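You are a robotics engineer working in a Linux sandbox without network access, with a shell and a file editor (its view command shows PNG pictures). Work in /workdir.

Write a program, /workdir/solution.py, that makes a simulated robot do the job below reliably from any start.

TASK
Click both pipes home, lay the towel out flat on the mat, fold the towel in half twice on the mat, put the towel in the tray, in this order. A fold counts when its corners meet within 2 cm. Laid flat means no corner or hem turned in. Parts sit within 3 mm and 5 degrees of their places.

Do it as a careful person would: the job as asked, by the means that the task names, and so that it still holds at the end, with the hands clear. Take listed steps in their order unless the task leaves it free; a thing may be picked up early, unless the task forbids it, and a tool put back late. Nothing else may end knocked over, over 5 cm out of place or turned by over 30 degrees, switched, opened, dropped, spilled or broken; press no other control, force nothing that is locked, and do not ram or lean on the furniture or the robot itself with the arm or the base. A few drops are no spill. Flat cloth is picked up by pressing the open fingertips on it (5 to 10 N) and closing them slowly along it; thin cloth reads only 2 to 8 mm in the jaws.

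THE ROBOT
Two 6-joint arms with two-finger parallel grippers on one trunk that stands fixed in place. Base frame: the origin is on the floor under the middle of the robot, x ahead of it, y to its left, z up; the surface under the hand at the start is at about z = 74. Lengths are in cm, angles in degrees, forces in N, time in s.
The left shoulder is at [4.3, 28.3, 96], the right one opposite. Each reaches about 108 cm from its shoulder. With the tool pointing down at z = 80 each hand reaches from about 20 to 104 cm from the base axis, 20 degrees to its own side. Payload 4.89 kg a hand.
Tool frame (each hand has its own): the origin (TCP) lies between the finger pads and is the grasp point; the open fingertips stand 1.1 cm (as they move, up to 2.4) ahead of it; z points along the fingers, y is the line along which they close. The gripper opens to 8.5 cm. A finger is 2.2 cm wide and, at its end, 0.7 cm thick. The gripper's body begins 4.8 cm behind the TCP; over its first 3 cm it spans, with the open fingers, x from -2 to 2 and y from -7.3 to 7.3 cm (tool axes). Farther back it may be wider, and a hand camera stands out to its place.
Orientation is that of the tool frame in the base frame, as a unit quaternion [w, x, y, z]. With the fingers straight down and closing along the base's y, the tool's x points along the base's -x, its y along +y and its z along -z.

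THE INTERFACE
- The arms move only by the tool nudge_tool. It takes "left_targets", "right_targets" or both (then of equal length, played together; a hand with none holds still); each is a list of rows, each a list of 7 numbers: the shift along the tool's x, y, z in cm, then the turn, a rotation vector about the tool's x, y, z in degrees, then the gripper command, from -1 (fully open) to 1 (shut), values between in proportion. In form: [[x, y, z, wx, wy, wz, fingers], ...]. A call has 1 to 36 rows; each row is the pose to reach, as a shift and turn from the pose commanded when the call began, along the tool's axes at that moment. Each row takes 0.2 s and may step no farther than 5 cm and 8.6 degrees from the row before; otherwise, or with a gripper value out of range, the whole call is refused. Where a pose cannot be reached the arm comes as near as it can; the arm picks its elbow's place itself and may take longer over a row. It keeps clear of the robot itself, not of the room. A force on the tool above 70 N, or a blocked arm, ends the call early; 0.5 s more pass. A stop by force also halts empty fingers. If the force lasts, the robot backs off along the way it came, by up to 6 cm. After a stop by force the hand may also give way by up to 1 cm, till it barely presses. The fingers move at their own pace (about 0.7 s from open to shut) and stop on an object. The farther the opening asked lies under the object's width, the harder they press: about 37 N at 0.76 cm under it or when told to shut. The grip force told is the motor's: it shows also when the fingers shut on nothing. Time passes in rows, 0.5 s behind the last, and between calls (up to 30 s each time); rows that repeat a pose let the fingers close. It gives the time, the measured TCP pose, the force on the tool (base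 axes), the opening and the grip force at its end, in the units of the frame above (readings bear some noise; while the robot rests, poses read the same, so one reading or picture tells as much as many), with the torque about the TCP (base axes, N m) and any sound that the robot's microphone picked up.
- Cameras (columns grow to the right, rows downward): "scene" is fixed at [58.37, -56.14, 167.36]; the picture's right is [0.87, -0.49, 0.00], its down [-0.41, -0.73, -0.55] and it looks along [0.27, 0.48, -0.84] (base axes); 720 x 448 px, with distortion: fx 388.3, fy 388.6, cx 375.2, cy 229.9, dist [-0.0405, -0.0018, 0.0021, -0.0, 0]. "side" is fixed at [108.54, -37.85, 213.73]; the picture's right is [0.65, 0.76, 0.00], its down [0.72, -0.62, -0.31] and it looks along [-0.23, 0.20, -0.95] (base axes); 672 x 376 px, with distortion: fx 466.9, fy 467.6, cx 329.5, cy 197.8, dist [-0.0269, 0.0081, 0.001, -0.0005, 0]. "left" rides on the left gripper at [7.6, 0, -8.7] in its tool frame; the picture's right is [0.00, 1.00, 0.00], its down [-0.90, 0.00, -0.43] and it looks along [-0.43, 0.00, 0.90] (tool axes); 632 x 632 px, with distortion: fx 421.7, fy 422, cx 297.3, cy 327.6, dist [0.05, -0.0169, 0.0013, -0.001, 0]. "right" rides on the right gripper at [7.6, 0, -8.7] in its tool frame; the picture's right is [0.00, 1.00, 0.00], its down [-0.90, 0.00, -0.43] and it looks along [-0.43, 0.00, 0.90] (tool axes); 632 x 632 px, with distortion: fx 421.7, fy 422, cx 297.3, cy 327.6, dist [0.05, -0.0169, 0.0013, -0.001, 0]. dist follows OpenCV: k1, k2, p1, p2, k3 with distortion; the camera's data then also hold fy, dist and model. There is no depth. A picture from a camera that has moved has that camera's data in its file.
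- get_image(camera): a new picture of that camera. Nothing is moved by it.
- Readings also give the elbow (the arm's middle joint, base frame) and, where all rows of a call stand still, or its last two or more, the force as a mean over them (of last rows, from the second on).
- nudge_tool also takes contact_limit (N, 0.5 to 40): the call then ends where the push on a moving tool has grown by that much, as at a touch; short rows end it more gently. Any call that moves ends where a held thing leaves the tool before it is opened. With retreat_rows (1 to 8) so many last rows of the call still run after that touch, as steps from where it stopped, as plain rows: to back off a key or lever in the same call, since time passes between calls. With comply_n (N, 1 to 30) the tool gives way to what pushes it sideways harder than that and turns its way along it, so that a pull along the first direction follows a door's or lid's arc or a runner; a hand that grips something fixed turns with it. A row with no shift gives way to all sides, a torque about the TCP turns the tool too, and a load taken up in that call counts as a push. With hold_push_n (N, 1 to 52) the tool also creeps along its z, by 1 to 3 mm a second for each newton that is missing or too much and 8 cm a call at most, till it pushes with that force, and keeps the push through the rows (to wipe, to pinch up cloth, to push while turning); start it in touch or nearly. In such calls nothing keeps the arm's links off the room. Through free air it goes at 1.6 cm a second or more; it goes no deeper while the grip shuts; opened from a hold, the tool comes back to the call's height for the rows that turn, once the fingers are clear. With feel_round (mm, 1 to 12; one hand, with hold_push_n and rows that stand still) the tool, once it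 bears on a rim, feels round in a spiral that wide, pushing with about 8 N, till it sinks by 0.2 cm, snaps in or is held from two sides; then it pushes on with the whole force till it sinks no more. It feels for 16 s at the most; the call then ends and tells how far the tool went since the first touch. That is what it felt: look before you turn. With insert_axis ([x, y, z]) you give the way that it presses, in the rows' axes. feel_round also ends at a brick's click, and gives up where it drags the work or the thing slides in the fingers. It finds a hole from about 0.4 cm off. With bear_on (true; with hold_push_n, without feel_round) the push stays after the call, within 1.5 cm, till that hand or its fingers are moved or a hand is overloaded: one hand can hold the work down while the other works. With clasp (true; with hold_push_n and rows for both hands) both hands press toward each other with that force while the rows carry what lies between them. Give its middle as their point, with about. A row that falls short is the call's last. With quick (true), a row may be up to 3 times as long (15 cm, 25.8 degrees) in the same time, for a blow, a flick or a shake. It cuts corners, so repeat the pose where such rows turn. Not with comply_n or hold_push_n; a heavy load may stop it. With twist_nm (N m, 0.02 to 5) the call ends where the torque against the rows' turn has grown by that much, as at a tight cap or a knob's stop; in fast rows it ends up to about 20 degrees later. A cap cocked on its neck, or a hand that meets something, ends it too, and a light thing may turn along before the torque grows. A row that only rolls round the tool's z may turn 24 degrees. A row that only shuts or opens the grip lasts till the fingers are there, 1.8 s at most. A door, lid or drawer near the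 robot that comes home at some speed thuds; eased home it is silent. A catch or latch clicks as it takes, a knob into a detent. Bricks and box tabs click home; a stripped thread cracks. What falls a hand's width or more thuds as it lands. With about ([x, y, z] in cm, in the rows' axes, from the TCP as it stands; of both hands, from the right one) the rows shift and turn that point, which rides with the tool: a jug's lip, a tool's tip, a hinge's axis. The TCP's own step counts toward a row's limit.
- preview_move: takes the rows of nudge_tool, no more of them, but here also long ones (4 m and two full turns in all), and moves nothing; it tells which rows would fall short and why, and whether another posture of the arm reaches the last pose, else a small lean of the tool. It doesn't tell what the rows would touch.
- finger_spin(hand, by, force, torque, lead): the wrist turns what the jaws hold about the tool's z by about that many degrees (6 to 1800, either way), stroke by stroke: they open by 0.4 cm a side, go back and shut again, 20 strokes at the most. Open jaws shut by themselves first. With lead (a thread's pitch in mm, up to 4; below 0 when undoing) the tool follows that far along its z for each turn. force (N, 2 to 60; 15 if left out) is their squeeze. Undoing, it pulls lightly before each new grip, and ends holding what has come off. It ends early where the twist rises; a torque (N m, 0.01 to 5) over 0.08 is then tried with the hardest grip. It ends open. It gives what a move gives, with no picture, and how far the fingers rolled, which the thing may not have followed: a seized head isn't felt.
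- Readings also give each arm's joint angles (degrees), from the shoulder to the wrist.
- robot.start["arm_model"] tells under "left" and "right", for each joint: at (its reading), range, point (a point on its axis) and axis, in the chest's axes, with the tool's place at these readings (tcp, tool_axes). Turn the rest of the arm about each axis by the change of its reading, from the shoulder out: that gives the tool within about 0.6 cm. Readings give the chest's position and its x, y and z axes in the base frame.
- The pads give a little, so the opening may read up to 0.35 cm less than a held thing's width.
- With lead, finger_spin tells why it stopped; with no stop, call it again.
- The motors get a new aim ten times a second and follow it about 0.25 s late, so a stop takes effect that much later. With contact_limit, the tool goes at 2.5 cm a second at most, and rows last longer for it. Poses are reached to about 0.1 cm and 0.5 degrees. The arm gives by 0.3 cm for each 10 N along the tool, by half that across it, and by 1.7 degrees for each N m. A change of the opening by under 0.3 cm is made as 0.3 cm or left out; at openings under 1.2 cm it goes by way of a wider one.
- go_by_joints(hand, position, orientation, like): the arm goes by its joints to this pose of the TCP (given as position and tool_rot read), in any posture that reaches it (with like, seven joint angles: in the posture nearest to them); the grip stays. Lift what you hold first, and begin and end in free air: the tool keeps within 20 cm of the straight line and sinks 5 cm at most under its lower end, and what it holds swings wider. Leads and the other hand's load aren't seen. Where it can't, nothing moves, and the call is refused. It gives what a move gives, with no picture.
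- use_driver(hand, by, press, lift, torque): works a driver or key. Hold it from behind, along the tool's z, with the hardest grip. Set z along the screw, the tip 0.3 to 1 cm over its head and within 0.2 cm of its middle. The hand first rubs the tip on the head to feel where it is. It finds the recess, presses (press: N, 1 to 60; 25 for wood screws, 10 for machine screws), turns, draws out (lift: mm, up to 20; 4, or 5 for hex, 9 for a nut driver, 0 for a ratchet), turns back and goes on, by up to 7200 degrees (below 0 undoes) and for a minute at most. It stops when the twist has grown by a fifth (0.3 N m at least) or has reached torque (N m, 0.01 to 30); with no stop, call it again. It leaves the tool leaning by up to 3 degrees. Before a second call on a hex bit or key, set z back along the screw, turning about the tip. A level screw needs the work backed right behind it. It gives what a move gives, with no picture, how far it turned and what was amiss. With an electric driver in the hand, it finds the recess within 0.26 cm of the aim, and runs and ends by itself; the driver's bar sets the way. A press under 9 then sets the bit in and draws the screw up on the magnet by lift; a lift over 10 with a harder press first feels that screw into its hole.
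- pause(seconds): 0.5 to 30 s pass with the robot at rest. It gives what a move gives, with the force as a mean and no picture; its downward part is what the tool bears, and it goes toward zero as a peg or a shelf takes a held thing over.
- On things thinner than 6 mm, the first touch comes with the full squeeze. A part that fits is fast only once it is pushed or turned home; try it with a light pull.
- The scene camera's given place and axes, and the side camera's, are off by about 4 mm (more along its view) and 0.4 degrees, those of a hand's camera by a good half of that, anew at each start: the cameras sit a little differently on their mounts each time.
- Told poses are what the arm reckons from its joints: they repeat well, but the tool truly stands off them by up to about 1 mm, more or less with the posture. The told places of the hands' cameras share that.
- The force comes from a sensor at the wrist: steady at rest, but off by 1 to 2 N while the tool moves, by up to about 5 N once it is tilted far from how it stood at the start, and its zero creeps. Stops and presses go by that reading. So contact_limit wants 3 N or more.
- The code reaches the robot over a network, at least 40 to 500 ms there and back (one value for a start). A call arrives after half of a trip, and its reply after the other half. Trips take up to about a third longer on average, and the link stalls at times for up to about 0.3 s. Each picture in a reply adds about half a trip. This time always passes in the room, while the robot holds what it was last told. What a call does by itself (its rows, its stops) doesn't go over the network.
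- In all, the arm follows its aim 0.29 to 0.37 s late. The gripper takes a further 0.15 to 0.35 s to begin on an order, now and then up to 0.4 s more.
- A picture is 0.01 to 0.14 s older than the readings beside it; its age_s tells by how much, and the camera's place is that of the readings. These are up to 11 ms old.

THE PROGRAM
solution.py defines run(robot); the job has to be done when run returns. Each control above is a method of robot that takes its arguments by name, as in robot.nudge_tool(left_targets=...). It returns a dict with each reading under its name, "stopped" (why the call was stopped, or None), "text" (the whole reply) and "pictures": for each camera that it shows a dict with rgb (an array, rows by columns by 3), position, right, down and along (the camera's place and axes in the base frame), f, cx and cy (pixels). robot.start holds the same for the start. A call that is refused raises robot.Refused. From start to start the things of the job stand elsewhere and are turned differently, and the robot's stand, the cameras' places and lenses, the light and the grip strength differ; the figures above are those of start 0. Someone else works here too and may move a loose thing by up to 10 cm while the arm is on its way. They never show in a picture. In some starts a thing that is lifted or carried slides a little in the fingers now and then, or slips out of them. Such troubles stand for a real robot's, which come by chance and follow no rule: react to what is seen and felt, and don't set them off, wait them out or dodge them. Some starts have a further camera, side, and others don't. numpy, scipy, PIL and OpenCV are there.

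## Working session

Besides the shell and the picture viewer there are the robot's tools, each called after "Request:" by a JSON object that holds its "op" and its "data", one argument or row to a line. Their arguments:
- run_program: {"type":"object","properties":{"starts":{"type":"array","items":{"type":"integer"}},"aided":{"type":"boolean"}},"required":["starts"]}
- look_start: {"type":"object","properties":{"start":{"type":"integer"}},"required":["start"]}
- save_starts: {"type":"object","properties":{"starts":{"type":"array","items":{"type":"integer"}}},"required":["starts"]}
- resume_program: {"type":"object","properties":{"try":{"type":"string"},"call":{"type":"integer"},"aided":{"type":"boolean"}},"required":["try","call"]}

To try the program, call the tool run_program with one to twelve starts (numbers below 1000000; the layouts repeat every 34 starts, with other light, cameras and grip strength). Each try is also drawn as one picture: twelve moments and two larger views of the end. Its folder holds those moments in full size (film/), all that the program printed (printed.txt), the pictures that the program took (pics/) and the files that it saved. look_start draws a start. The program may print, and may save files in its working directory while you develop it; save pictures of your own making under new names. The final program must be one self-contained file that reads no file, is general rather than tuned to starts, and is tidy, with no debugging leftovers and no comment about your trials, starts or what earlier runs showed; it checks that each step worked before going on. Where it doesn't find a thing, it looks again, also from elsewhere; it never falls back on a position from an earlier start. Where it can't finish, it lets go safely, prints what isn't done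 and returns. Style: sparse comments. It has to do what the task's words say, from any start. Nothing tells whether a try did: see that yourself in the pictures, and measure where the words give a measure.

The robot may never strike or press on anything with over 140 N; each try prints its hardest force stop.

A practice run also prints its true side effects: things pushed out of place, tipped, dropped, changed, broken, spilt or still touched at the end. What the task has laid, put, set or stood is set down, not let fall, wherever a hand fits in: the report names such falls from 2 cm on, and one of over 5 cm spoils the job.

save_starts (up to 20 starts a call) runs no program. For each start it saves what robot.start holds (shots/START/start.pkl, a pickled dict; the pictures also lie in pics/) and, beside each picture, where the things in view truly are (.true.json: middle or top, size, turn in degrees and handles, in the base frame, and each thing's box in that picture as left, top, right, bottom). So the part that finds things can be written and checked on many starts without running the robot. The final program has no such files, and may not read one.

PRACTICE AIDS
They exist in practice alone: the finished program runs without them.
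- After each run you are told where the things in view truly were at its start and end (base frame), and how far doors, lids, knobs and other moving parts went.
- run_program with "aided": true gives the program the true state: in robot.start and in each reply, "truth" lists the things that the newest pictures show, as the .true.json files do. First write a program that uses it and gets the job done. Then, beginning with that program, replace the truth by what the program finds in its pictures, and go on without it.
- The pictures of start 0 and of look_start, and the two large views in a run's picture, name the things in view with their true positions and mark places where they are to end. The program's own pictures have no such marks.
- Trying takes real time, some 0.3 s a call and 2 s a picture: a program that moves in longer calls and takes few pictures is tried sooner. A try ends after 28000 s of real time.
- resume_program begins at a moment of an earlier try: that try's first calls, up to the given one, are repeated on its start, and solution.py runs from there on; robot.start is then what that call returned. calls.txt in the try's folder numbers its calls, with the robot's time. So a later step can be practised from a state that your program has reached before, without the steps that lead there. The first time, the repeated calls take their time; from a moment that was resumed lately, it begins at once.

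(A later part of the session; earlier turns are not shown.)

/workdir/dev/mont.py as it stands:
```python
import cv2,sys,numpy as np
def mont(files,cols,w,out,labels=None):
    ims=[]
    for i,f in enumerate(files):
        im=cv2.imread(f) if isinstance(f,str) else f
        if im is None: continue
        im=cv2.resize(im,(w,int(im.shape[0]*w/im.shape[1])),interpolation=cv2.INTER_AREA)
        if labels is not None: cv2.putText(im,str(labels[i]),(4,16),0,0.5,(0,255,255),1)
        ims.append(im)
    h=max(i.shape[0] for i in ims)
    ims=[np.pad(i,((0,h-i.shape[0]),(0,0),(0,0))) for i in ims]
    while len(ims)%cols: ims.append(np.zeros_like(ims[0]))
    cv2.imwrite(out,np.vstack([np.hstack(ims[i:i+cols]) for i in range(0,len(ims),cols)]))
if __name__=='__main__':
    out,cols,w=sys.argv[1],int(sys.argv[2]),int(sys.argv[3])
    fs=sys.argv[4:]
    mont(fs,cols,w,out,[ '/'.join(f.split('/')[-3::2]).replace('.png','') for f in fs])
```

Request:
{"op": "run_program", "data": {
  "starts": [0,1,2,3,4,5,6,7],
  "aided": true
}}

```text
start 0: the program ran to its end; ended at 55 s after 31 calls; force stops 0; side effects: none; picture: runs/021_start0/film.png
truly, at the start (base frame, cm): overflow pipe middle [94.2, -23.0, 76.6], turned 177.0 degrees; overflow pipe middle [93.8, -30.0, 76.6], turned 177.0 degrees; towel middle [77.6, 34.7, 75.7], its own corners [[74.4, 43.0, 74.1], [81.9, 38.4, 74.1], [79.9, 20.9, 74.5], [66.4, 36.3, 74.2]], 32% lying open; mat top [79.0, 1.7, 74.3], turned -90.0 degrees; wet tray top [73.1, -32.8, 74.4], turned -90.0 degrees; tray middle [76.0, -32.8, 75.4], turned -90.0 degrees; pipe holder middle [94.0, -26.5, 74.8], turned -93.0 degrees
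truly, at the end (base frame, cm): overflow pipe middle [94.2, -23.0, 76.6], turned 177.0 degrees; overflow pipe middle [93.8, -30.0, 76.6], turned 177.0 degrees; towel middle [83.1, 17.6, 75.5], its own corners [[90.5, 16.6, 75.5], [95.6, 25.1, 74.1], [85.7, 17.0, 74.4], [64.8, 17.1, 74.4]], 41% lying open; mat top [79.0, 1.7, 74.3], turned -90.0 degrees; wet tray top [73.1, -32.8, 74.4], turned -90.0 degrees; tray middle [76.0, -32.8, 75.4], turned -90.0 degrees; pipe holder middle [94.0, -26.5, 74.8], turned -93.0 degrees
.9, 74.3], [67.6, 36.5, 75.2]] top 79.6 open 0.34 D [8.8, 17.6, 19.9, 9.5, 22.8, 14.5]
   miss right [-0.11  0.   -0.47]
pinched t 27.1 | l [68.01, 35.63, 75.66] F[-0.6, -0.7, -0.5] w0.17 | r [77.93, 22.02, 75.65] F[0.9, 0.3, -0.3] w0.0 
      TOWEL [[74.4, 43.0, 74.2], [81.9, 38.4, 74.1], [79.0, 20.7, 74.5], [67.6, 36.5, 75.1]] top 79.6 open 0.33 D [8.8, 17.9, 19.5, 9.4, 22.8, 14.5]
 t 32.3 | l [79.96, 10.71, 106.03] F[-0.7, -1.3, -0.5] w0.17 | r [79.99, -7.37, 105.96] F[0.8, -0.3, -0.7] w0.0 
      TOWEL [[83.3, 7.4, 79.9], [83.9, 23.8, 74.2], [75.5, 8.6, 78.6], [80.1, 11.7, 105.5]] top 106.6 open 0.2 D [17.4, 17.9, 27.5, 26.2, 8.0, 33.8]
 t 37.8 | l [79.92, 16.7, 105.99] F[-0.5, -1.5, -0.6] w0.17 | r [79.99, -13.28, 105.95] F[0.8, 0.3, -0.3] w0.0 
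      TOWEL [[82.1, 13.7, 79.7], [86.6, 24.3, 74.2], [74.3, 14.9, 78.9], [80.1, 17.6, 105.5]] top 106.6 open 0.17 D [12.8, 16.2, 27.4, 26.2, 7.9, 32.7]
span 29.4
 t 39.0 | l [79.92, 16.5, 105.98] F[-0.4, -1.1, -0.7] w0.17 | r [80.0, -13.1, 105.92] F[0.9, 0.1, -0.4] w0.0 
      TOWEL [[82.2, 13.0, 79.7], [86.7, 24.3, 74.2], [74.6, 14.7, 78.9], [80.1, 17.4, 105.5]] top 106.6 open 0.17 D [13.3, 16.1, 27.3, 26.3, 7.8, 32.7]
 t 41.9 | l [96.93, 16.44, 105.03] F[-0.6, -1.6, -1.5] w0.17 | r [96.93, -13.04, 104.96] F[0.6, -0.3, -0.3] w0.0 
      TOWEL [[97.3, 12.3, 78.6], [95.2, 25.7, 74.1], [91.7, 16.2, 78.1], [97.2, 17.3, 104.5]] top 105.5 open 0.16 D [14.3, 10.9, 27.0, 26.4, 6.8, 31.6]
 t 46.6 | l [64.5, 16.44, 75.42] F[-0.2, -1.4, -0.1] w0.17 | r [64.52, -13.0, 75.35] F[1.0, -0.6, -0.5] w0.0 
      TOWEL [[90.5, 16.6, 75.6], [95.6, 25.1, 74.2], [85.7, 17.0, 74.4], [64.7, 17.4, 74.9]] top 79.2 open 0.41 D [10.0, 12.8, 21.0, 25.8, 5.0, 31.9]
 t 48.9 | l [63.97, 17.22, 75.55] F[-0.4, -2.5, 1.7] w3.05 | r [64.04, -13.81, 75.36] F[1.1, 0.0, 0.2] w3.0 
      TOWEL [[90.5, 16.6, 75.5], [95.6, 25.1, 74.1], [85.7, 17.0, 74.4], [64.8, 17.1, 74.4]] top 79.1 open 0.41 D [10.0, 12.8, 20.9, 25.7, 4.9, 31.8]
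 t 50.5 | l [62.45, 17.95, 80.03] F[-0.8, -0.9, -1.1] w3.05 | r [62.54, -14.51, 79.93] F[1.1, -0.4, -0.9] w3.0 
      TOWEL [[90.5, 16.6, 75.5], [95.6, 25.1, 74.1], [85.7, 17.0, 74.4], [64.8, 17.1, 74.4]] top 79.1 open 0.41 D [10.0, 12.8, 20.9, 25.7, 4.9, 31.8]
survey t 54.7 | l [73.97, 2.03, 108.08] F[-0.8, -0.5, -0.3] w8.52 | r [63.96, -36.01, 97.92] F[0.4, -0.2, 0.0] w8.52 
      TOWEL [[90.5, 16.6, 75.5], [95.6, 25.1, 74.1], [85.7, 17.0, 74.4], [64.8, 17.1, 74.4]] top 79.1 open 0.41 D [10.0, 12.8, 20.9, 25.7, 4.9, 31.8]

start 1: the program ran to its end; ended at 67 s after 31 calls; force stops 0; side effects: none; picture: runs/021_start1/film.png
truly, at the start (base frame, cm): overflow pipe middle [95.8, -28.2, 76.6], turned 179.0 degrees; overflow pipe middle [95.7, -35.2, 76.6], turned 179.0 degrees; towel middle [77.6, 34.7, 75.7], its own corners [[74.4, 43.0, 74.1], [81.9, 38.4, 74.1], [79.9, 20.9, 74.5], [66.4, 36.3, 74.2]], 32% lying open; mat top [79.0, 1.7, 74.3], turned -90.0 degrees; wet tray top [73.1, -32.8, 74.4], turned -90.0 degrees; tray middle [76.0, -32.8, 75.4], turned -90.0 degrees
truly, at the end (base frame, cm): overflow pipe middle [95.8, -28.2, 76.6], turned 179.0 degrees; overflow pipe middle [95.7, -35.2, 76.6], turned 179.0 degrees; towel middle [77.0, 1.7, 74.4], its own corners [[91.8, 16.8, 74.7], [91.2, -12.2, 74.6], [62.1, -12.3, 74.4], [63.5, 14.7, 75.1]], 97% lying open; mat top [79.0, 1.7, 74.3], turned -90.0 degrees; wet tray top [73.1, -32.8, 74.4], turned -90.0 degrees; tray middle [76.0, -32.8, 75.4], turned -90.0 degrees; pipe holder middle [95.8, -31.7, 74.8], turned -91.0 degrees
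p 79.9 open 0.33 D [8.8, 17.6, 19.4, 9.7, 22.8, 14.4]
   miss right [-0.1  -0.05 -0.31]
pinched t 36.0 | l [68.19, 35.18, 75.57] F[0.8, -0.8, -1.9] w0.21 | r [78.33, 22.53, 75.93] F[-1.1, 0.1, 1.3] w0.21 
      TOWEL [[74.4, 43.0, 74.1], [81.9, 38.4, 74.1], [78.3, 21.3, 75.4], [67.8, 36.0, 75.6]] top 79.8 open 0.33 D [8.8, 17.5, 18.1, 9.7, 22.1, 14.4]
 t 41.5 | l [80.02, 10.67, 106.0] F[0.6, -0.6, -2.0] w0.21 | r [80.02, -7.26, 106.02] F[0.4, 0.1, -1.3] w0.21 
      TOWEL [[77.7, 16.2, 78.8], [80.0, -9.1, 77.7], [77.9, -7.4, 105.6], [80.0, 11.6, 106.1]] top 106.6 open 0.18 D [25.4, 28.0, 19.1, 27.8, 35.7, 35.1]
 t 45.6 | l [80.02, 14.16, 105.98] F[1.1, -2.8, -2.0] w0.21 | r [80.06, -10.76, 106.07] F[0.1, 2.0, -1.0] w0.21 
      TOWEL [[80.2, 17.4, 78.3], [80.5, -9.7, 77.6], [77.9, -11.0, 105.6], [79.9, 15.1, 106.1]] top 106.7 open 0.09 D [27.1, 28.2, 26.2, 27.9, 39.5, 37.8]
span 24.323207959566197
 t 47.2 | l [80.0, 13.91, 105.96] F[1.4, -0.9, -1.8] w0.21 | r [80.01, -10.45, 105.99] F[0.1, -0.2, -1.6] w0.21 
      TOWEL [[79.7, 17.5, 78.3], [80.7, -9.7, 77.6], [77.9, -10.6, 105.6], [79.9, 14.8, 106.1]] top 106.6 open 0.1 D [27.2, 28.2, 25.5, 27.9, 39.2, 37.6]
 t 51.0 | l [96.99, 13.92, 104.98] F[0.5, -0.8, -1.4] w0.21 | r [96.97, -10.5, 104.91] F[0.3, 0.3, -1.6] w0.21 
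      TOWEL [[94.8, 17.4, 77.6], [97.7, -9.5, 76.6], [94.9, -10.7, 104.1], [96.9, 14.8, 105.1]] top 105.2 open 0.11 D [27.1, 27.7, 25.6, 27.7, 38.6, 37.5]
 t 56.0 | l [64.47, 13.89, 75.52] F[2.1, -0.7, 1.1] w0.21 | r [64.45, -10.44, 75.38] F[0.9, 0.0, -0.7] w0.21 
      TOWEL [[91.8, 16.9, 74.7], [91.3, -12.2, 74.6], [62.5, -10.6, 74.9], [64.4, 14.8, 75.6]] top 76.0 open 0.94 D [29.1, 28.8, 25.5, 27.5, 40.2, 38.1]
 t 59.2 | l [63.96, 14.7, 75.46] F[1.8, -2.9, 1.0] w2.97 | r [64.01, -11.19, 75.37] F[0.7, 0.4, -0.7] w3.0 
      TOWEL [[91.8, 16.8, 74.7], [91.2, -12.2, 74.6], [62.1, -12.3, 74.4], [63.5, 14.7, 75.1]] top 75.8 open 0.97 D [29.0, 29.1, 27.0, 28.4, 41.6, 38.6]
 t 61.7 | l [62.42, 15.43, 79.98] F[0.9, -0.9, -2.4] w2.97 | r [62.5, -11.93, 79.98] F[0.7, -0.3, -1.7] w3.0 
      TOWEL [[91.8, 16.8, 74.7], [91.2, -12.2, 74.6], [62.1, -12.3, 74.4], [63.5, 14.7, 75.1]] top 75.8 open 0.97 D [29.0, 29.1, 27.0, 28.4, 41.6, 38.6]
survey t 66.2 | l [74.0, 2.02, 108.07] F[0.0, 0.1, 0.1] w8.52 | r [63.97, -35.98, 97.98] F[-0.1, 0.3, -0.2] w8.52 
      TOWEL [[91.8, 16.8, 74.7], [91.2, -12.2, 74.6], [62.1, -12.3, 74.4], [63.5, 14.7, 75.1]] top 75.8 open 0.97 D [29.0, 29.1, 27.0, 28.4, 41.6, 38.6]

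start 2: the program ran to its end; ended at 60 s after 31 calls; force stops 0; side effects: none; picture: runs/021_start2/film.png
truly, at the start (base frame, cm): overflow pipe middle [96.7, -25.8, 76.6], turned 174.0 degrees; overflow pipe middle [96.0, -32.8, 76.6], turned 174.0 degrees; towel middle [77.6, 34.7, 75.7], its own corners [[74.4, 43.0, 74.1], [81.9, 38.4, 74.1], [79.9, 20.9, 74.5], [66.4, 36.3, 74.2]], 32% lying open; mat top [79.0, 1.7, 74.3], turned -90.0 degrees; wet tray top [73.1, -32.8, 74.4], turned -90.0 degrees
truly, at the end (base frame, cm): overflow pipe middle [96.7, -25.8, 76.6], turned 174.0 degrees; overflow pipe middle [96.0, -32.8, 76.6], turned 174.0 degrees; towel middle [75.7, 4.2, 74.5], its own corners [[88.7, 20.5, 74.8], [91.3, -7.5, 74.9], [62.4, -11.6, 74.4], [64.2, 13.8, 74.4]], 92% lying open; mat top [79.0, 1.7, 74.3], turned -90.0 degrees; wet tray top [73.1, -32.8, 74.4], turned -90.0 degrees; tray middle [76.0, -32.8, 75.4], turned -90.0 degrees; pipe holder middle [96.3, -29.3, 74.8], turned -96.0 degrees
7.8, 36.1, 74.5]] top 79.9 open 0.32 D [8.8, 17.6, 19.4, 9.6, 22.8, 14.3]
   miss right [-0.03 -0.01 -0.35]
pinched t 33.9 | l [68.84, 35.66, 75.64] F[0.7, -0.4, 0.2] w0.25 | r [77.96, 22.59, 75.86] F[1.6, 1.4, 0.3] w0.19 
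      TOWEL [[74.4, 43.0, 74.1], [81.9, 38.4, 74.1], [77.9, 21.3, 75.3], [67.8, 36.2, 74.5]] top 79.8 open 0.31 D [8.8, 17.6, 18.0, 9.5, 22.0, 14.3]
 t 39.0 | l [80.0, 10.66, 105.74] F[0.1, 0.0, -0.2] w0.25 | r [79.9, -7.41, 105.86] F[0.3, 0.7, 0.1] w0.19 
      TOWEL [[80.8, 15.4, 81.2], [80.5, -5.1, 77.8], [78.6, -7.5, 105.2], [80.0, 11.6, 104.3]] top 107.4 open 0.13 D [20.8, 27.6, 19.2, 23.4, 33.2, 31.3]
 t 42.1 | l [80.01, 13.08, 105.73] F[0.6, -2.0, 0.0] w0.25 | r [79.88, -9.95, 105.83] F[-0.1, 2.6, 0.0] w0.19 
      TOWEL [[80.9, 17.6, 81.0], [80.7, -4.8, 78.6], [78.6, -10.0, 105.2], [79.9, 14.1, 104.3]] top 107.3 open 0.12 D [22.5, 27.2, 24.2, 23.6, 36.8, 31.9]
span 22.429056475006472
 t 43.3 | l [79.95, 13.02, 106.03] F[0.7, -0.1, -0.3] w0.25 | r [80.0, -9.47, 105.97] F[-0.3, 0.8, 0.1] w0.19 
      TOWEL [[81.2, 17.8, 81.4], [81.0, -4.7, 78.3], [78.7, -9.5, 105.4], [79.9, 14.0, 104.6]] top 107.6 open 0.12 D [22.7, 27.6, 23.5, 23.5, 36.4, 32.3]
 t 46.4 | l [96.98, 13.01, 105.04] F[0.4, -0.3, 0.1] w0.25 | r [96.97, -9.53, 105.02] F[0.0, 1.6, 0.4] w0.19 
      TOWEL [[97.6, 18.6, 80.8], [97.6, -4.6, 77.5], [95.8, -9.6, 104.2], [97.3, 13.9, 103.6]] top 106.5 open 0.12 D [23.4, 27.2, 23.6, 23.3, 36.7, 32.0]
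 t 51.2 | l [64.62, 13.03, 75.41] F[0.2, -0.3, 1.9] w0.25 | r [64.64, -9.49, 75.38] F[0.2, 0.8, 0.2] w0.19 
      TOWEL [[88.7, 20.5, 74.8], [91.4, -7.4, 74.9], [63.3, -9.5, 74.7], [65.5, 13.9, 74.3]] top 77.0 open 0.87 D [28.0, 28.2, 23.5, 24.1, 39.3, 33.5]
 t 53.6 | l [64.13, 13.74, 75.46] F[1.0, -2.1, 3.0] w3.01 | r [64.14, -10.32, 75.3] F[0.1, 0.4, 0.1] w2.94 
      TOWEL [[88.7, 20.5, 74.8], [91.3, -7.5, 74.9], [62.4, -11.6, 74.4], [64.2, 13.8, 74.4]] top 76.5 open 0.92 D [28.1, 29.2, 25.5, 25.4, 41.5, 34.5]
 t 55.5 | l [62.6, 14.5, 79.94] F[0.5, -0.2, -0.3] w3.04 | r [62.62, -11.06, 79.88] F[0.2, 0.9, 0.3] w2.94 
      TOWEL [[88.7, 20.5, 74.8], [91.3, -7.5, 74.9], [62.4, -11.6, 74.4], [64.2, 13.8, 74.4]] top 76.5 open 0.92 D [28.1, 29.2, 25.5, 25.4, 41.5, 34.5]
survey t 59.7 | l [73.97, 2.02, 107.99] F[-0.4, 0.0, 0.1] w8.53 | r [63.95, -36.02, 97.98] F[0.3, 0.5, -0.1] w8.53 
      TOWEL [[88.7, 20.5, 74.8], [91.3, -7.5, 74.9], [62.4, -11.6, 74.4], [64.2, 13.8, 74.4]] top 76.5 open 0.92 D [28.1, 29.2, 25.5, 25.4, 41.5, 34.5]

start 3: the program ran to its end; ended at 72 s after 31 calls; force stops 0; side effects: none; picture: runs/021_start3/film.png
truly, at the start (base frame, cm): overflow pipe middle [97.4, -27.1, 76.6], turned 170.0 degrees; overflow pipe middle [96.3, -34.0, 76.6], turned 170.0 degrees; towel middle [77.6, 34.7, 75.7], its own corners [[74.4, 43.0, 74.1], [81.9, 38.4, 74.1], [79.9, 20.9, 74.5], [66.4, 36.4, 74.2]], 32% lying open; mat top [79.0, 1.7, 74.3], turned -90.0 degrees; wet tray top [73.2, -32.8, 74.4], turned -90.0 degrees; tray middle [76.0, -32.8, 75.4], turned -90.0 degrees
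truly, at the end (base frame, cm): overflow pipe middle [97.4, -27.1, 76.6], turned 170.0 degrees; overflow pipe middle [96.3, -34.0, 76.6], turned 170.0 degrees; towel middle [82.3, -13.3, 75.4], its own corners [[79.7, -5.4, 74.8], [90.4, -21.7, 75.6], [62.6, -12.9, 76.2], [86.1, -14.3, 74.6]], 33% lying open; mat top [79.0, 1.7, 74.3], turned -90.0 degrees; wet tray top [73.2, -32.8, 74.4], turned -90.0 degrees; tray middle [76.0, -32.8, 75.4], turned -90.0 degrees; pipe holder middle [96.8, -30.6, 74.8], turned -100.0 degrees
6.4, 36.9, 74.1]] top 79.8 open 0.33 D [8.8, 17.6, 20.9, 10.1, 22.8, 15.6]
   miss right [-0.05 -0.08 -0.42]
pinched t 38.6 | l [68.24, 35.68, 75.58] F[-0.4, -1.0, 0.0] w0.0 | r [78.81, 22.5, 75.68] F[-0.8, 2.1, -0.8] w0.24 
      TOWEL [[74.4, 43.0, 74.1], [81.9, 38.4, 74.1], [78.8, 20.9, 76.5], [66.3, 36.8, 74.1]] top 79.8 open 0.33 D [8.8, 17.9, 20.4, 10.2, 22.7, 15.7]
 t 44.3 | l [80.02, 10.76, 105.98] F[-0.2, -1.0, -1.0] w0.0 | r [79.88, -7.31, 105.99] F[0.1, 1.2, 0.6] w0.24 
      TOWEL [[80.6, 5.7, 74.7], [77.7, -11.0, 78.9], [78.4, -7.4, 106.8], [80.3, -3.4, 79.2]] top 106.8 open 0.17 D [17.5, 28.1, 28.0, 10.2, 34.7, 8.0]
 t 50.2 | l [80.01, 16.73, 106.05] F[-0.3, -1.8, -0.6] w0.0 | r [79.87, -13.25, 106.03] F[0.5, 0.8, 0.5] w0.24 
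      TOWEL [[80.2, 1.3, 74.7], [79.0, -17.8, 78.9], [78.4, -13.3, 106.8], [80.7, -9.2, 79.2]] top 106.8 open 0.16 D [19.6, 28.3, 28.0, 11.4, 35.3, 8.8]
span 29.4
 t 51.7 | l [80.01, 16.49, 106.03] F[-0.2, -1.1, -0.4] w0.0 | r [79.85, -13.03, 105.99] F[0.5, 0.3, 0.3] w0.24 
      TOWEL [[80.2, 1.3, 74.7], [78.9, -17.7, 78.9], [78.3, -13.1, 106.8], [80.7, -8.7, 79.2]] top 106.8 open 0.16 D [19.5, 28.3, 28.1, 11.0, 35.2, 9.2]
 t 55.9 | l [96.99, 16.46, 105.01] F[0.1, -1.4, -0.8] w0.0 | r [96.83, -13.01, 105.06] F[0.6, 1.0, 0.9] w0.24 
      TOWEL [[84.8, -6.7, 74.8], [100.3, -18.4, 78.4], [95.3, -13.1, 105.6], [94.7, -10.8, 78.3]] top 105.6 open 0.16 D [19.8, 28.2, 27.4, 11.3, 33.2, 9.4]
 t 61.0 | l [64.5, 16.39, 75.4] F[-0.1, -0.9, -0.9] w0.0 | r [64.44, -12.93, 75.34] F[1.3, 0.7, 1.2] w0.19 
      TOWEL [[79.7, -5.4, 74.8], [90.4, -21.7, 75.6], [63.0, -13.0, 76.1], [86.1, -14.3, 74.6]] top 78.9 open 0.33 D [19.5, 28.8, 23.2, 11.0, 18.4, 8.6]
 t 64.5 | l [64.07, 17.21, 75.45] F[0.2, -1.7, -1.0] w3.05 | r [64.01, -13.73, 75.33] F[0.5, 0.9, 1.0] w3.0 
      TOWEL [[79.7, -5.4, 74.8], [90.4, -21.7, 75.6], [62.6, -13.2, 76.1], [86.1, -14.3, 74.6]] top 78.9 open 0.33 D [19.5, 29.1, 23.6, 11.0, 18.8, 8.6]
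 t 67.5 | l [62.56, 17.88, 79.97] F[0.0, -1.4, -1.1] w3.05 | r [62.41, -14.41, 79.94] F[0.7, 0.5, 0.2] w3.0 
      TOWEL [[79.7, -5.4, 74.8], [90.4, -21.7, 75.6], [62.6, -12.9, 76.2], [86.1, -14.3, 74.6]] top 78.9 open 0.33 D [19.5, 29.2, 23.6, 11.0, 18.7, 8.6]
survey t 71.5 | l [74.07, 2.12, 108.0] F[-0.2, -0.4, -0.5] w8.52 | r [63.85, -35.92, 97.95] F[-0.1, 0.1, 0.0] w8.52 
      TOWEL [[79.7, -5.4, 74.8], [90.4, -21.7, 75.6], [62.6, -12.9, 76.2], [86.1, -14.3, 74.6]] top 78.9 open 0.33 D [19.5, 29.2, 23.6, 11.0, 18.7, 8.6]

start 4: the program ran to its end; ended at 75 s after 31 calls; force stops 0; side effects: none; picture: runs/021_start4/film.png
truly, at the start (base frame, cm): overflow pipe middle [94.6, -25.7, 76.6], turned 178.0 degrees; overflow pipe middle [94.4, -32.7, 76.6], turned 178.0 degrees; towel middle [77.6, 34.7, 75.7], its own corners [[74.4, 43.0, 74.1], [81.9, 38.4, 74.1], [79.9, 20.9, 74.5], [66.4, 36.3, 74.2]], 32% lying open; mat top [79.0, 1.7, 74.3], turned -90.0 degrees; wet tray top [73.1, -32.8, 74.4], turned -90.0 degrees; tray middle [76.0, -32.8, 75.4], turned -90.0 degrees
truly, at the end (base frame, cm): overflow pipe middle [94.6, -25.7, 76.6], turned 178.0 degrees; overflow pipe middle [94.4, -32.7, 76.6], turned 178.0 degrees; towel middle [77.0, 34.6, 75.6], its own corners [[74.4, 43.0, 74.1], [81.9, 38.4, 74.1], [79.1, 20.8, 74.6], [65.0, 37.0, 74.2]], 35% lying open; mat top [79.0, 1.7, 74.3], turned -90.0 degrees; wet tray top [73.1, -32.8, 74.4], turned -90.0 degrees; tray middle [76.0, -32.8, 75.4], turned -90.0 degrees; pipe holder middle [94.5, -29.2, 74.8], turned -92.0 degrees
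]] top 79.7 open 0.36 D [8.8, 17.6, 22.0, 11.2, 22.8, 17.0]
   miss right [-0.08  0.01 -0.5 ]
pinched t 39.1 | l [67.64, 35.76, 75.25] F[0.0, 0.8, -0.3] w0.0 | r [77.93, 22.0, 75.62] F[0.1, -0.6, -0.8] w0.0 
      TOWEL [[74.4, 43.0, 74.1], [81.9, 38.4, 74.1], [79.1, 20.8, 74.6], [65.0, 37.0, 74.2]] top 79.7 open 0.35 D [8.8, 17.8, 21.5, 11.2, 22.7, 17.0]
 t 44.9 | l [79.99, 10.7, 106.09] F[-1.5, -1.6, -2.5] w0.0 | r [79.92, -7.16, 106.19] F[1.0, -0.1, -0.6] w0.0 
      TOWEL [[74.4, 43.0, 74.1], [81.9, 38.4, 74.1], [79.1, 20.8, 74.6], [65.0, 37.0, 74.2]] top 79.7 open 0.35 D [8.8, 17.8, 21.5, 11.2, 22.7, 17.0]
 t 50.7 | l [79.96, 16.68, 106.06] F[-1.0, -2.2, -1.9] w0.0 | r [79.9, -13.16, 106.21] F[0.9, -0.1, -0.3] w0.0 
      TOWEL [[74.4, 43.0, 74.1], [81.9, 38.4, 74.1], [79.1, 20.8, 74.6], [65.0, 37.0, 74.2]] top 79.7 open 0.35 D [8.8, 17.8, 21.5, 11.2, 22.7, 17.0]
span 29.4
 t 52.1 | l [80.05, 16.38, 106.03] F[-1.1, -1.8, -0.9] w0.0 | r [79.95, -12.82, 106.23] F[0.5, -0.4, -0.4] w0.0 
      TOWEL [[74.4, 43.0, 74.1], [81.9, 38.4, 74.1], [79.1, 20.8, 74.6], [65.0, 37.0, 74.2]] top 79.7 open 0.35 D [8.8, 17.8, 21.5, 11.2, 22.7, 17.0]
 t 56.4 | l [96.98, 16.42, 105.07] F[-2.1, -3.1, -2.8] w0.0 | r [96.93, -12.9, 105.13] F[0.7, 0.0, -0.4] w0.0 
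      TOWEL [[74.4, 43.0, 74.1], [81.9, 38.4, 74.1], [79.1, 20.8, 74.6], [65.0, 37.0, 74.2]] top 79.7 open 0.35 D [8.8, 17.8, 21.5, 11.2, 22.7, 17.0]
 t 61.5 | l [64.49, 16.35, 75.41] F[-1.3, -2.0, -2.3] w0.0 | r [64.46, -12.95, 75.61] F[0.6, -0.2, 0.2] w0.0 
      TOWEL [[74.4, 43.0, 74.1], [81.9, 38.4, 74.1], [79.1, 20.8, 74.6], [65.0, 37.0, 74.2]] top 79.7 open 0.35 D [8.8, 17.8, 21.5, 11.2, 22.7, 17.0]
 t 65.2 | l [63.95, 17.16, 75.39] F[-1.4, -1.9, -1.8] w2.99 | r [63.93, -13.79, 75.61] F[1.2, 0.0, -0.2] w2.99 
      TOWEL [[74.4, 43.0, 74.1], [81.9, 38.4, 74.1], [79.1, 20.8, 74.6], [65.0, 37.0, 74.2]] top 79.7 open 0.35 D [8.8, 17.8, 21.5, 11.2, 22.7, 17.0]
 t 68.3 | l [62.46, 17.91, 80.03] F[-1.4, -1.7, -2.0] w2.99 | r [62.43, -14.42, 80.16] F[0.8, -0.1, -0.3] w2.99 
      TOWEL [[74.4, 43.0, 74.1], [81.9, 38.4, 74.1], [79.1, 20.8, 74.6], [65.0, 37.0, 74.2]] top 79.7 open 0.35 D [8.8, 17.8, 21.5, 11.2, 22.7, 17.0]
   miss right [-0.1   0.11  0.32]
survey t 73.8 | l [73.96, 2.0, 107.94] F[-0.7, 0.4, -0.7] w8.48 | r [63.9, -35.89, 98.32] F[-0.2, -0.3, 0.0] w8.48 
      TOWEL [[74.4, 43.0, 74.1], [81.9, 38.4, 74.1], [79.1, 20.8, 74.6], [65.0, 37.0, 74.2]] top 79.7 open 0.35 D [8.8, 17.8, 21.5, 11.2, 22.7, 17.0]

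start 5: the program ran to its end; ended at 66 s after 31 calls; force stops 0; side effects: none; picture: runs/021_start5/film.png
truly, at the start (base frame, cm): overflow pipe middle [94.8, -26.8, 76.6], turned 176.0 degrees; overflow pipe middle [94.4, -33.8, 76.6], turned 176.0 degrees; towel middle [77.6, 34.7, 75.7], its own corners [[74.4, 43.0, 74.1], [81.9, 38.4, 74.1], [79.9, 20.9, 74.5], [66.4, 36.4, 74.2]], 32% lying open; mat top [79.0, 1.7, 74.3], turned -90.0 degrees; wet tray top [73.2, -32.8, 74.4], turned -90.0 degrees; tray middle [76.0, -32.8, 75.4], turned -90.0 degrees
truly, at the end (base frame, cm): overflow pipe middle [94.8, -26.8, 76.6], turned 176.0 degrees; overflow pipe middle [94.4, -33.8, 76.6], turned 176.0 degrees; towel middle [83.4, -13.8, 75.4], its own corners [[79.8, -6.3, 74.7], [92.3, -18.9, 75.4], [64.8, -13.7, 74.6], [84.7, -14.5, 74.4]], 31% lying open; mat top [79.0, 1.7, 74.3], turned -90.0 degrees; wet tray top [73.2, -32.8, 74.4], turned -90.0 degrees; tray middle [76.0, -32.8, 75.4], turned -90.0 degrees; pipe holder middle [94.6, -30.3, 74.8], turned -94.0 degrees
3], [66.1, 35.8, 74.1]] top 79.9 open 0.34 D [8.8, 17.6, 20.3, 11.0, 22.8, 16.0]
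   miss right [-0.05 -0.03 -0.38]
pinched t 33.8 | l [67.85, 35.26, 75.69] F[-1.1, 0.2, -0.3] w0.0 | r [78.46, 22.2, 75.77] F[-0.2, 0.3, 0.0] w0.2 
      TOWEL [[74.4, 43.0, 74.1], [81.9, 38.4, 74.1], [78.4, 20.8, 75.3], [66.1, 35.8, 74.1]] top 79.8 open 0.34 D [8.8, 18.0, 19.4, 11.0, 22.6, 16.0]
 t 39.3 | l [80.01, 10.71, 105.96] F[-1.3, 1.0, 0.0] w0.0 | r [79.95, -7.31, 105.97] F[-0.3, 0.7, 0.2] w0.15 
      TOWEL [[81.3, 3.4, 74.6], [80.2, -12.8, 77.2], [78.8, -7.3, 105.6], [78.1, -1.6, 79.2]] top 106.2 open 0.14 D [16.4, 29.0, 27.0, 7.5, 32.9, 11.6]
 t 45.1 | l [79.99, 16.72, 105.94] F[-1.1, 0.5, 0.2] w0.0 | r [79.99, -13.34, 105.98] F[-0.3, 0.6, 0.0] w0.15 
      TOWEL [[81.7, 1.5, 74.7], [79.4, -17.6, 77.0], [78.9, -13.3, 105.6], [78.8, -7.1, 79.3]] top 106.2 open 0.17 D [19.4, 28.9, 27.0, 10.2, 34.4, 10.8]
span 29.4
 t 46.5 | l [80.09, 16.44, 105.98] F[-1.2, 0.8, 0.0] w0.0 | r [80.0, -12.99, 105.96] F[-0.1, -0.1, 0.5] w0.15 
      TOWEL [[81.7, 1.5, 74.7], [79.3, -17.6, 77.0], [78.9, -13.0, 105.6], [78.8, -7.1, 79.2]] top 106.1 open 0.17 D [19.4, 29.0, 27.1, 10.1, 34.2, 10.7]
 t 50.3 | l [96.99, 16.4, 104.98] F[-1.2, 1.6, 0.3] w0.0 | r [96.91, -13.01, 104.92] F[-0.2, 0.1, 0.7] w0.15 
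      TOWEL [[82.9, -5.7, 74.7], [100.7, -15.6, 76.0], [95.9, -13.0, 104.3], [90.1, -11.2, 78.3]] top 105.1 open 0.18 D [20.4, 28.8, 26.7, 9.7, 33.1, 11.7]
 t 55.4 | l [64.5, 16.38, 75.45] F[-1.5, 0.6, -0.3] w0.0 | r [64.53, -12.95, 75.31] F[0.3, 0.2, 1.0] w0.15 
      TOWEL [[79.9, -6.3, 74.7], [92.3, -19.0, 75.5], [65.0, -13.3, 74.4], [84.8, -14.5, 74.4]] top 78.5 open 0.31 D [17.8, 27.9, 19.8, 9.6, 16.5, 8.8]
 t 58.4 | l [64.04, 17.14, 75.55] F[-1.1, -0.9, 2.7] w2.92 | r [64.07, -13.78, 75.29] F[-0.2, 0.3, 0.5] w2.95 
      TOWEL [[79.9, -6.3, 74.7], [92.3, -18.9, 75.4], [64.8, -13.7, 74.6], [84.7, -14.5, 74.4]] top 78.4 open 0.31 D [17.7, 28.0, 19.9, 9.5, 16.8, 8.8]
 t 61.0 | l [62.49, 17.87, 79.97] F[-1.1, 0.7, -0.1] w2.95 | r [62.56, -14.51, 79.93] F[0.3, 0.2, 0.5] w2.95 
      TOWEL [[79.8, -6.3, 74.7], [92.3, -18.9, 75.4], [64.8, -13.7, 74.6], [84.7, -14.5, 74.4]] top 78.4 open 0.31 D [17.8, 28.0, 19.9, 9.6, 16.7, 8.8]
survey t 65.4 | l [74.07, 2.02, 108.03] F[-0.3, 0.4, -0.1] w8.47 | r [64.02, -36.0, 97.9] F[-0.3, 0.4, -0.2] w8.53 
      TOWEL [[79.8, -6.3, 74.7], [92.3, -18.9, 75.4], [64.8, -13.7, 74.6], [84.7, -14.5, 74.4]] top 78.4 open 0.31 D [17.8, 28.0, 19.9, 9.6, 16.7, 8.8]

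start 6: the program ran to its end; ended at 64 s after 31 calls; force stops 0; side effects: none; picture: runs/021_start6/film.png
truly, at the start (base frame, cm): overflow pipe middle [95.6, -23.8, 76.6], turned 175.0 degrees; overflow pipe middle [95.0, -30.8, 76.6], turned 175.0 degrees; towel middle [77.6, 34.7, 75.7], its own corners [[74.4, 43.0, 74.1], [81.9, 38.4, 74.1], [79.9, 20.9, 74.5], [66.4, 36.3, 74.2]], 32% lying open; mat top [79.0, 1.7, 74.3], turned -90.0 degrees; wet tray top [73.1, -32.8, 74.4], turned -90.0 degrees
truly, at the end (base frame, cm): overflow pipe middle [95.6, -23.8, 76.6], turned 175.0 degrees; overflow pipe middle [95.0, -30.8, 76.6], turned 175.0 degrees; towel middle [77.5, 34.7, 75.7], its own corners [[74.4, 43.0, 74.1], [81.9, 38.4, 74.1], [79.9, 20.9, 74.6], [66.3, 36.5, 74.1]], 33% lying open; mat top [79.0, 1.7, 74.3], turned -90.0 degrees; wet tray top [73.1, -32.8, 74.4], turned -90.0 degrees; tray middle [76.0, -32.8, 75.4], turned -90.0 degrees; pipe holder middle [95.3, -27.3, 74.8], turned -95.0 degrees
, [79.9, 20.9, 74.4], [66.3, 36.5, 74.1]] top 79.8 open 0.33 D [8.8, 17.6, 20.7, 10.4, 22.8, 15.7]
   miss right [-0.04  0.   -0.33]
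pinched t 36.2 | l [67.78, 35.8, 75.46] F[-0.2, -0.6, -0.2] w0.0 | r [79.07, 22.14, 75.86] F[0.8, 0.7, 0.2] w0.0 
      TOWEL [[74.4, 43.0, 74.1], [81.9, 38.4, 74.1], [79.9, 20.9, 74.6], [66.3, 36.5, 74.1]] top 79.8 open 0.33 D [8.8, 17.6, 20.7, 10.4, 22.8, 15.7]
 t 41.4 | l [79.95, 10.73, 106.05] F[-0.5, -0.1, -0.4] w0.0 | r [80.07, -7.2, 106.09] F[-0.7, -0.5, -1.0] w0.0 
      TOWEL [[74.4, 43.0, 74.1], [81.9, 38.4, 74.1], [79.9, 20.9, 74.6], [66.3, 36.5, 74.1]] top 79.8 open 0.33 D [8.8, 17.6, 20.7, 10.4, 22.8, 15.7]
 t 47.0 | l [80.0, 16.72, 106.04] F[-0.6, -0.7, -0.1] w0.0 | r [80.11, -13.18, 106.09] F[-0.2, -0.2, -0.7] w0.0 
      TOWEL [[74.4, 43.0, 74.1], [81.9, 38.4, 74.1], [79.9, 20.9, 74.6], [66.3, 36.5, 74.1]] top 79.8 open 0.33 D [8.8, 17.6, 20.7, 10.4, 22.8, 15.7]
span 29.4
 t 48.2 | l [79.95, 16.43, 106.02] F[-0.7, -0.2, 0.1] w0.0 | r [80.07, -12.89, 106.07] F[-0.9, -0.3, -0.5] w0.0 
      TOWEL [[74.4, 43.0, 74.1], [81.9, 38.4, 74.1], [79.9, 20.9, 74.6], [66.3, 36.5, 74.1]] top 79.8 open 0.33 D [8.8, 17.6, 20.7, 10.4, 22.8, 15.7]
 t 51.3 | l [97.01, 16.39, 105.02] F[-0.8, -0.6, 0.3] w0.0 | r [97.05, -12.91, 105.04] F[-1.1, -1.3, -0.7] w0.0 
      TOWEL [[74.4, 43.0, 74.1], [81.9, 38.4, 74.1], [79.9, 20.9, 74.6], [66.3, 36.5, 74.1]] top 79.8 open 0.33 D [8.8, 17.6, 20.7, 10.4, 22.8, 15.7]
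 t 56.1 | l [64.53, 16.41, 75.47] F[0.1, 0.1, 0.4] w0.0 | r [64.54, -13.02, 75.53] F[-0.2, -1.0, -0.3] w0.0 
      TOWEL [[74.4, 43.0, 74.1], [81.9, 38.4, 74.1], [79.9, 20.9, 74.6], [66.3, 36.5, 74.1]] top 79.8 open 0.33 D [8.8, 17.6, 20.7, 10.4, 22.8, 15.7]
 t 58.6 | l [64.0, 17.2, 75.47] F[0.1, -0.5, 0.2] w3.04 | r [64.1, -13.82, 75.54] F[0.0, -0.9, -1.1] w3.04 
      TOWEL [[74.4, 43.0, 74.1], [81.9, 38.4, 74.1], [79.9, 20.9, 74.6], [66.3, 36.5, 74.1]] top 79.8 open 0.33 D [8.8, 17.6, 20.7, 10.4, 22.8, 15.7]
 t 60.4 | l [62.44, 17.89, 80.0] F[0.0, 0.0, -0.3] w3.04 | r [62.56, -14.48, 80.09] F[-0.2, -0.7, -0.9] w3.04 
      TOWEL [[74.4, 43.0, 74.1], [81.9, 38.4, 74.1], [79.9, 20.9, 74.6], [66.3, 36.5, 74.1]] top 79.8 open 0.33 D [8.8, 17.6, 20.7, 10.4, 22.8, 15.7]
survey t 63.2 | l [73.96, 2.0, 108.07] F[-0.5, -0.3, -0.3] w8.48 | r [64.1, -36.0, 98.25] F[0.4, 0.4, 0.2] w8.51 
      TOWEL [[74.4, 43.0, 74.1], [81.9, 38.4, 74.1], [79.9, 20.9, 74.6], [66.3, 36.5, 74.1]] top 79.8 open 0.33 D [8.8, 17.6, 20.7, 10.4, 22.8, 15.7]

start 7: the program ran to its end; ended at 63 s after 31 calls; force stops 0; side effects: none; picture: runs/021_start7/film.png
truly, at the start (base frame, cm): overflow pipe middle [95.0, -28.1, 76.6], turned 178.0 degrees; overflow pipe middle [94.8, -35.1, 76.6], turned 178.0 degrees; towel middle [77.6, 34.7, 75.7], its own corners [[74.4, 43.0, 74.1], [81.9, 38.4, 74.1], [79.9, 20.9, 74.5], [66.4, 36.3, 74.2]], 32% lying open; mat top [79.0, 1.7, 74.3], turned -90.0 degrees; wet tray top [73.1, -32.8, 74.4], turned -90.0 degrees
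truly, at the end (base frame, cm): overflow pipe middle [95.0, -28.1, 76.6], turned 178.0 degrees; overflow pipe middle [94.8, -35.1, 76.6], turned 178.0 degrees; towel middle [82.7, 18.2, 75.6], its own corners [[89.1, 13.9, 77.5], [88.4, 24.4, 74.1], [81.1, 14.8, 74.4], [64.7, 17.0, 74.4]], 37% lying open; mat top [79.0, 1.7, 74.3], turned -90.0 degrees; wet tray top [73.1, -32.8, 74.4], turned -90.0 degrees; tray middle [76.0, -32.8, 75.4], turned -90.0 degrees; pipe holder middle [94.9, -31.6, 74.8], turned -92.0 degrees
.5], [67.7, 36.3, 74.9]] top 79.7 open 0.34 D [8.9, 17.6, 19.7, 9.6, 22.9, 14.4]
   REACH right [75.7 10.2 83. ] 0.6
pinched t 34.1 | l [67.96, 35.64, 75.58] F[-1.5, 0.0, -1.5] w0.16 | r [75.72, 10.23, 83.02] F[-0.1, 0.9, -1.6] w0.0 
      TOWEL [[74.4, 43.1, 74.2], [81.9, 38.4, 74.1], [79.9, 20.9, 74.5], [67.7, 36.3, 74.9]] top 79.7 open 0.34 D [8.9, 17.6, 19.7, 9.6, 22.9, 14.4]
 t 38.9 | l [79.86, 10.67, 106.0] F[-0.9, -0.2, -2.3] w0.16 | r [80.12, -7.28, 106.01] F[-2.3, -0.9, 0.1] w0.0 
      TOWEL [[82.3, 8.8, 79.9], [84.1, 23.9, 74.1], [74.1, 9.5, 78.7], [80.1, 11.5, 105.4]] top 106.5 open 0.19 D [16.3, 18.1, 27.4, 25.7, 8.3, 33.9]
 t 44.7 | l [79.95, 16.69, 105.99] F[-1.8, -1.0, -1.3] w0.16 | r [80.19, -13.21, 105.95] F[-2.2, -0.7, 0.2] w0.0 
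      TOWEL [[80.9, 13.5, 80.0], [85.9, 24.3, 74.2], [73.9, 15.0, 78.9], [80.2, 17.5, 105.4]] top 106.5 open 0.17 D [13.2, 15.9, 27.4, 25.7, 7.2, 32.4]
span 29.4
 t 46.0 | l [79.91, 16.38, 106.0] F[-1.4, -0.7, -1.8] w0.16 | r [80.15, -12.86, 105.99] F[-2.1, -1.4, -0.2] w0.0 
      TOWEL [[81.1, 12.7, 80.1], [85.9, 24.2, 74.2], [74.1, 14.5, 78.8], [80.2, 17.2, 105.4]] top 106.5 open 0.17 D [13.8, 16.0, 27.4, 25.7, 7.3, 32.5]
 t 49.1 | l [96.85, 16.35, 105.07] F[-2.0, -0.9, -1.7] w0.16 | r [97.12, -12.84, 104.93] F[-2.3, -1.8, 0.6] w0.0 
      TOWEL [[98.8, 12.5, 79.2], [92.5, 24.7, 74.1], [91.5, 15.9, 78.0], [97.3, 17.1, 104.5]] top 105.5 open 0.15 D [14.6, 9.7, 27.2, 25.8, 8.1, 31.7]
 t 54.0 | l [64.47, 16.44, 75.4] F[-1.2, -0.4, -0.9] w0.16 | r [64.55, -12.95, 75.45] F[-2.3, -1.4, -0.1] w0.0 
      TOWEL [[88.9, 13.8, 77.5], [88.4, 24.4, 74.1], [81.1, 14.8, 74.4], [64.8, 17.2, 74.7]] top 78.5 open 0.36 D [11.1, 12.1, 16.5, 24.5, 8.5, 24.7]
 t 56.5 | l [64.02, 17.15, 75.49] F[-0.7, -2.2, 1.1] w2.96 | r [64.02, -13.75, 75.57] F[-1.7, 0.7, 2.7] w3.0 
      TOWEL [[89.1, 13.9, 77.5], [88.4, 24.4, 74.1], [81.1, 14.8, 74.4], [64.7, 17.0, 74.4]] top 78.4 open 0.37 D [11.1, 12.1, 16.5, 24.8, 8.6, 24.8]
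 t 58.5 | l [62.52, 17.92, 80.0] F[-1.4, -0.7, -1.4] w3.0 | r [62.51, -14.51, 80.08] F[-2.3, -1.2, -0.1] w3.04 
      TOWEL [[89.1, 13.9, 77.5], [88.4, 24.4, 74.1], [81.1, 14.8, 74.4], [64.7, 17.0, 74.4]] top 78.4 open 0.37 D [11.1, 12.1, 16.5, 24.8, 8.6, 24.8]
survey t 62.7 | l [73.8, 1.98, 107.98] F[0.2, 0.4, -0.6] w8.52 | r [64.14, -35.98, 98.1] F[-0.1, 0.7, 0.4] w8.52 
      TOWEL [[89.1, 13.9, 77.5], [88.4, 24.4, 74.1], [81.1, 14.8, 74.4], [64.7, 17.0, 74.4]] top 78.4 open 0.37 D [11.1, 12.1, 16.5, 24.8, 8.6, 24.8]
```

```bash
cd /workdir; for d in runs/021_*; do head -1 $d/printed.txt; grep -E "span|NOT|REACH" $d/printed.txt | cut -c1-150; tail -1 $d/printed.txt; done;  python3 dev/mont.py dev/m.png 4 450 $(for d in runs/021_*; do ls $d/pics/*.png | tail -1; done)
```

```text
0 {'left': (90, 2.6, 1.3, 1.2, 25), 'right': (0, 3.2, 1.0, 2.1, 18)}
span 29.4
      TOWEL [[90.5, 16.6, 75.5], [95.6, 25.1, 74.1], [85.7, 17.0, 74.4], [64.8, 17.1, 74.4]] top 79.1 open 0.41 D [10.0, 12.8, 20.9, 25.7, 4.9, 31.8]
1 {'left': (90, 2.6, 1.3, 1.7, 25), 'right': (0, 2.6, 1.5, 1.6, 22)}
span 24.323207959566197
      TOWEL [[91.8, 16.8, 74.7], [91.2, -12.2, 74.6], [62.1, -12.3, 74.4], [63.5, 14.7, 75.1]] top 75.8 open 0.97 D [29.0, 29.1, 27.0, 28.4, 41.6, 38.6]
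2 {'left': (90, 3.2, 2.1, 1.5, 25), 'right': (0, 3.2, 1.6, 2.1, 22)}
span 22.429056475006472
      TOWEL [[88.7, 20.5, 74.8], [91.3, -7.5, 74.9], [62.4, -11.6, 74.4], [64.2, 13.8, 74.4]] top 76.5 open 0.92 D [28.1, 29.2, 25.5, 25.4, 41.5, 34.5]
3 {'left': (0, 2.2, 1.5, 1.2, 25), 'right': (0, 2.4, 1.5, 1.2, 25)}
span 29.4
      TOWEL [[79.7, -5.4, 74.8], [90.4, -21.7, 75.6], [62.6, -12.9, 76.2], [86.1, -14.3, 74.6]] top 78.9 open 0.33 D [19.5, 29.2, 23.6, 11.0, 18.7, 8.6]
4 {'left': (135, 2.6, 1.0, 1.0, 0), 'right': (0, 3.2, 1.0, 2.1, 18)}
span 29.4
      TOWEL [[74.4, 43.0, 74.1], [81.9, 38.4, 74.1], [79.1, 20.8, 74.6], [65.0, 37.0, 74.2]] top 79.7 open 0.35 D [8.8, 17.8, 21.5, 11.2, 22.7, 17.0]
5 {'left': (90, 2.0, 1.0, 1.5, 25), 'right': (0, 2.6, 1.2, 1.4, 22)}
   NOT ARRIVED stopped in row 3 (left hand): the held thing left the tool; the commanded pose is now the measured one 
span 29.4
      TOWEL [[79.8, -6.3, 74.7], [92.3, -18.9, 75.4], [64.8, -13.7, 74.6], [84.7, -14.5, 74.4]] top 78.4 open 0.31 D [17.8, 28.0, 19.9, 9.6, 16.7, 8.8]
6 {'left': (0, 2.4, 1.2, 1.0, 25), 'right': (0, 2.4, 1.2, 1.0, 25)}
   NOT ARRIVED stopped in row 3 (left hand): the held thing left the tool; the commanded pose is now the measured one 
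span 29.4
      TOWEL [[74.4, 43.0, 74.1], [81.9, 38.4, 74.1], [79.9, 20.9, 74.6], [66.3, 36.5, 74.1]] top 79.8 open 0.33 D [8.8, 17.6, 20.7, 10.4, 22.8, 15.7]
7 {'left': (90, 2.6, 1.3, 1.2, 25), 'right': (80, 2.6, 1.3, 1.2, 27)}
   REACH right [76.8 14.3 84.3] -7.9
   NOT ARRIVED None 
   REACH right [78.8 22.3 80.3] -13.4
   REACH right [78.8 22.3 75.8] -12.9
   NOT ARRIVED None 
   REACH right [78.8 22.3 73.3] -12.8
   NOT ARRIVED None 
   REACH right [75.7 10.2 85.1] 0.1
   REACH right [75.7 10.2 83. ] 0.6
span 29.4
      TOWEL [[89.1, 13.9, 77.5], [88.4, 24.4, 74.1], [81.1, 14.8, 74.4], [64.7, 17.0, 74.4]] top 78.4 open 0.37 D [11.1, 12.1, 16.5, 24.8, 8.6, 24.8]
```

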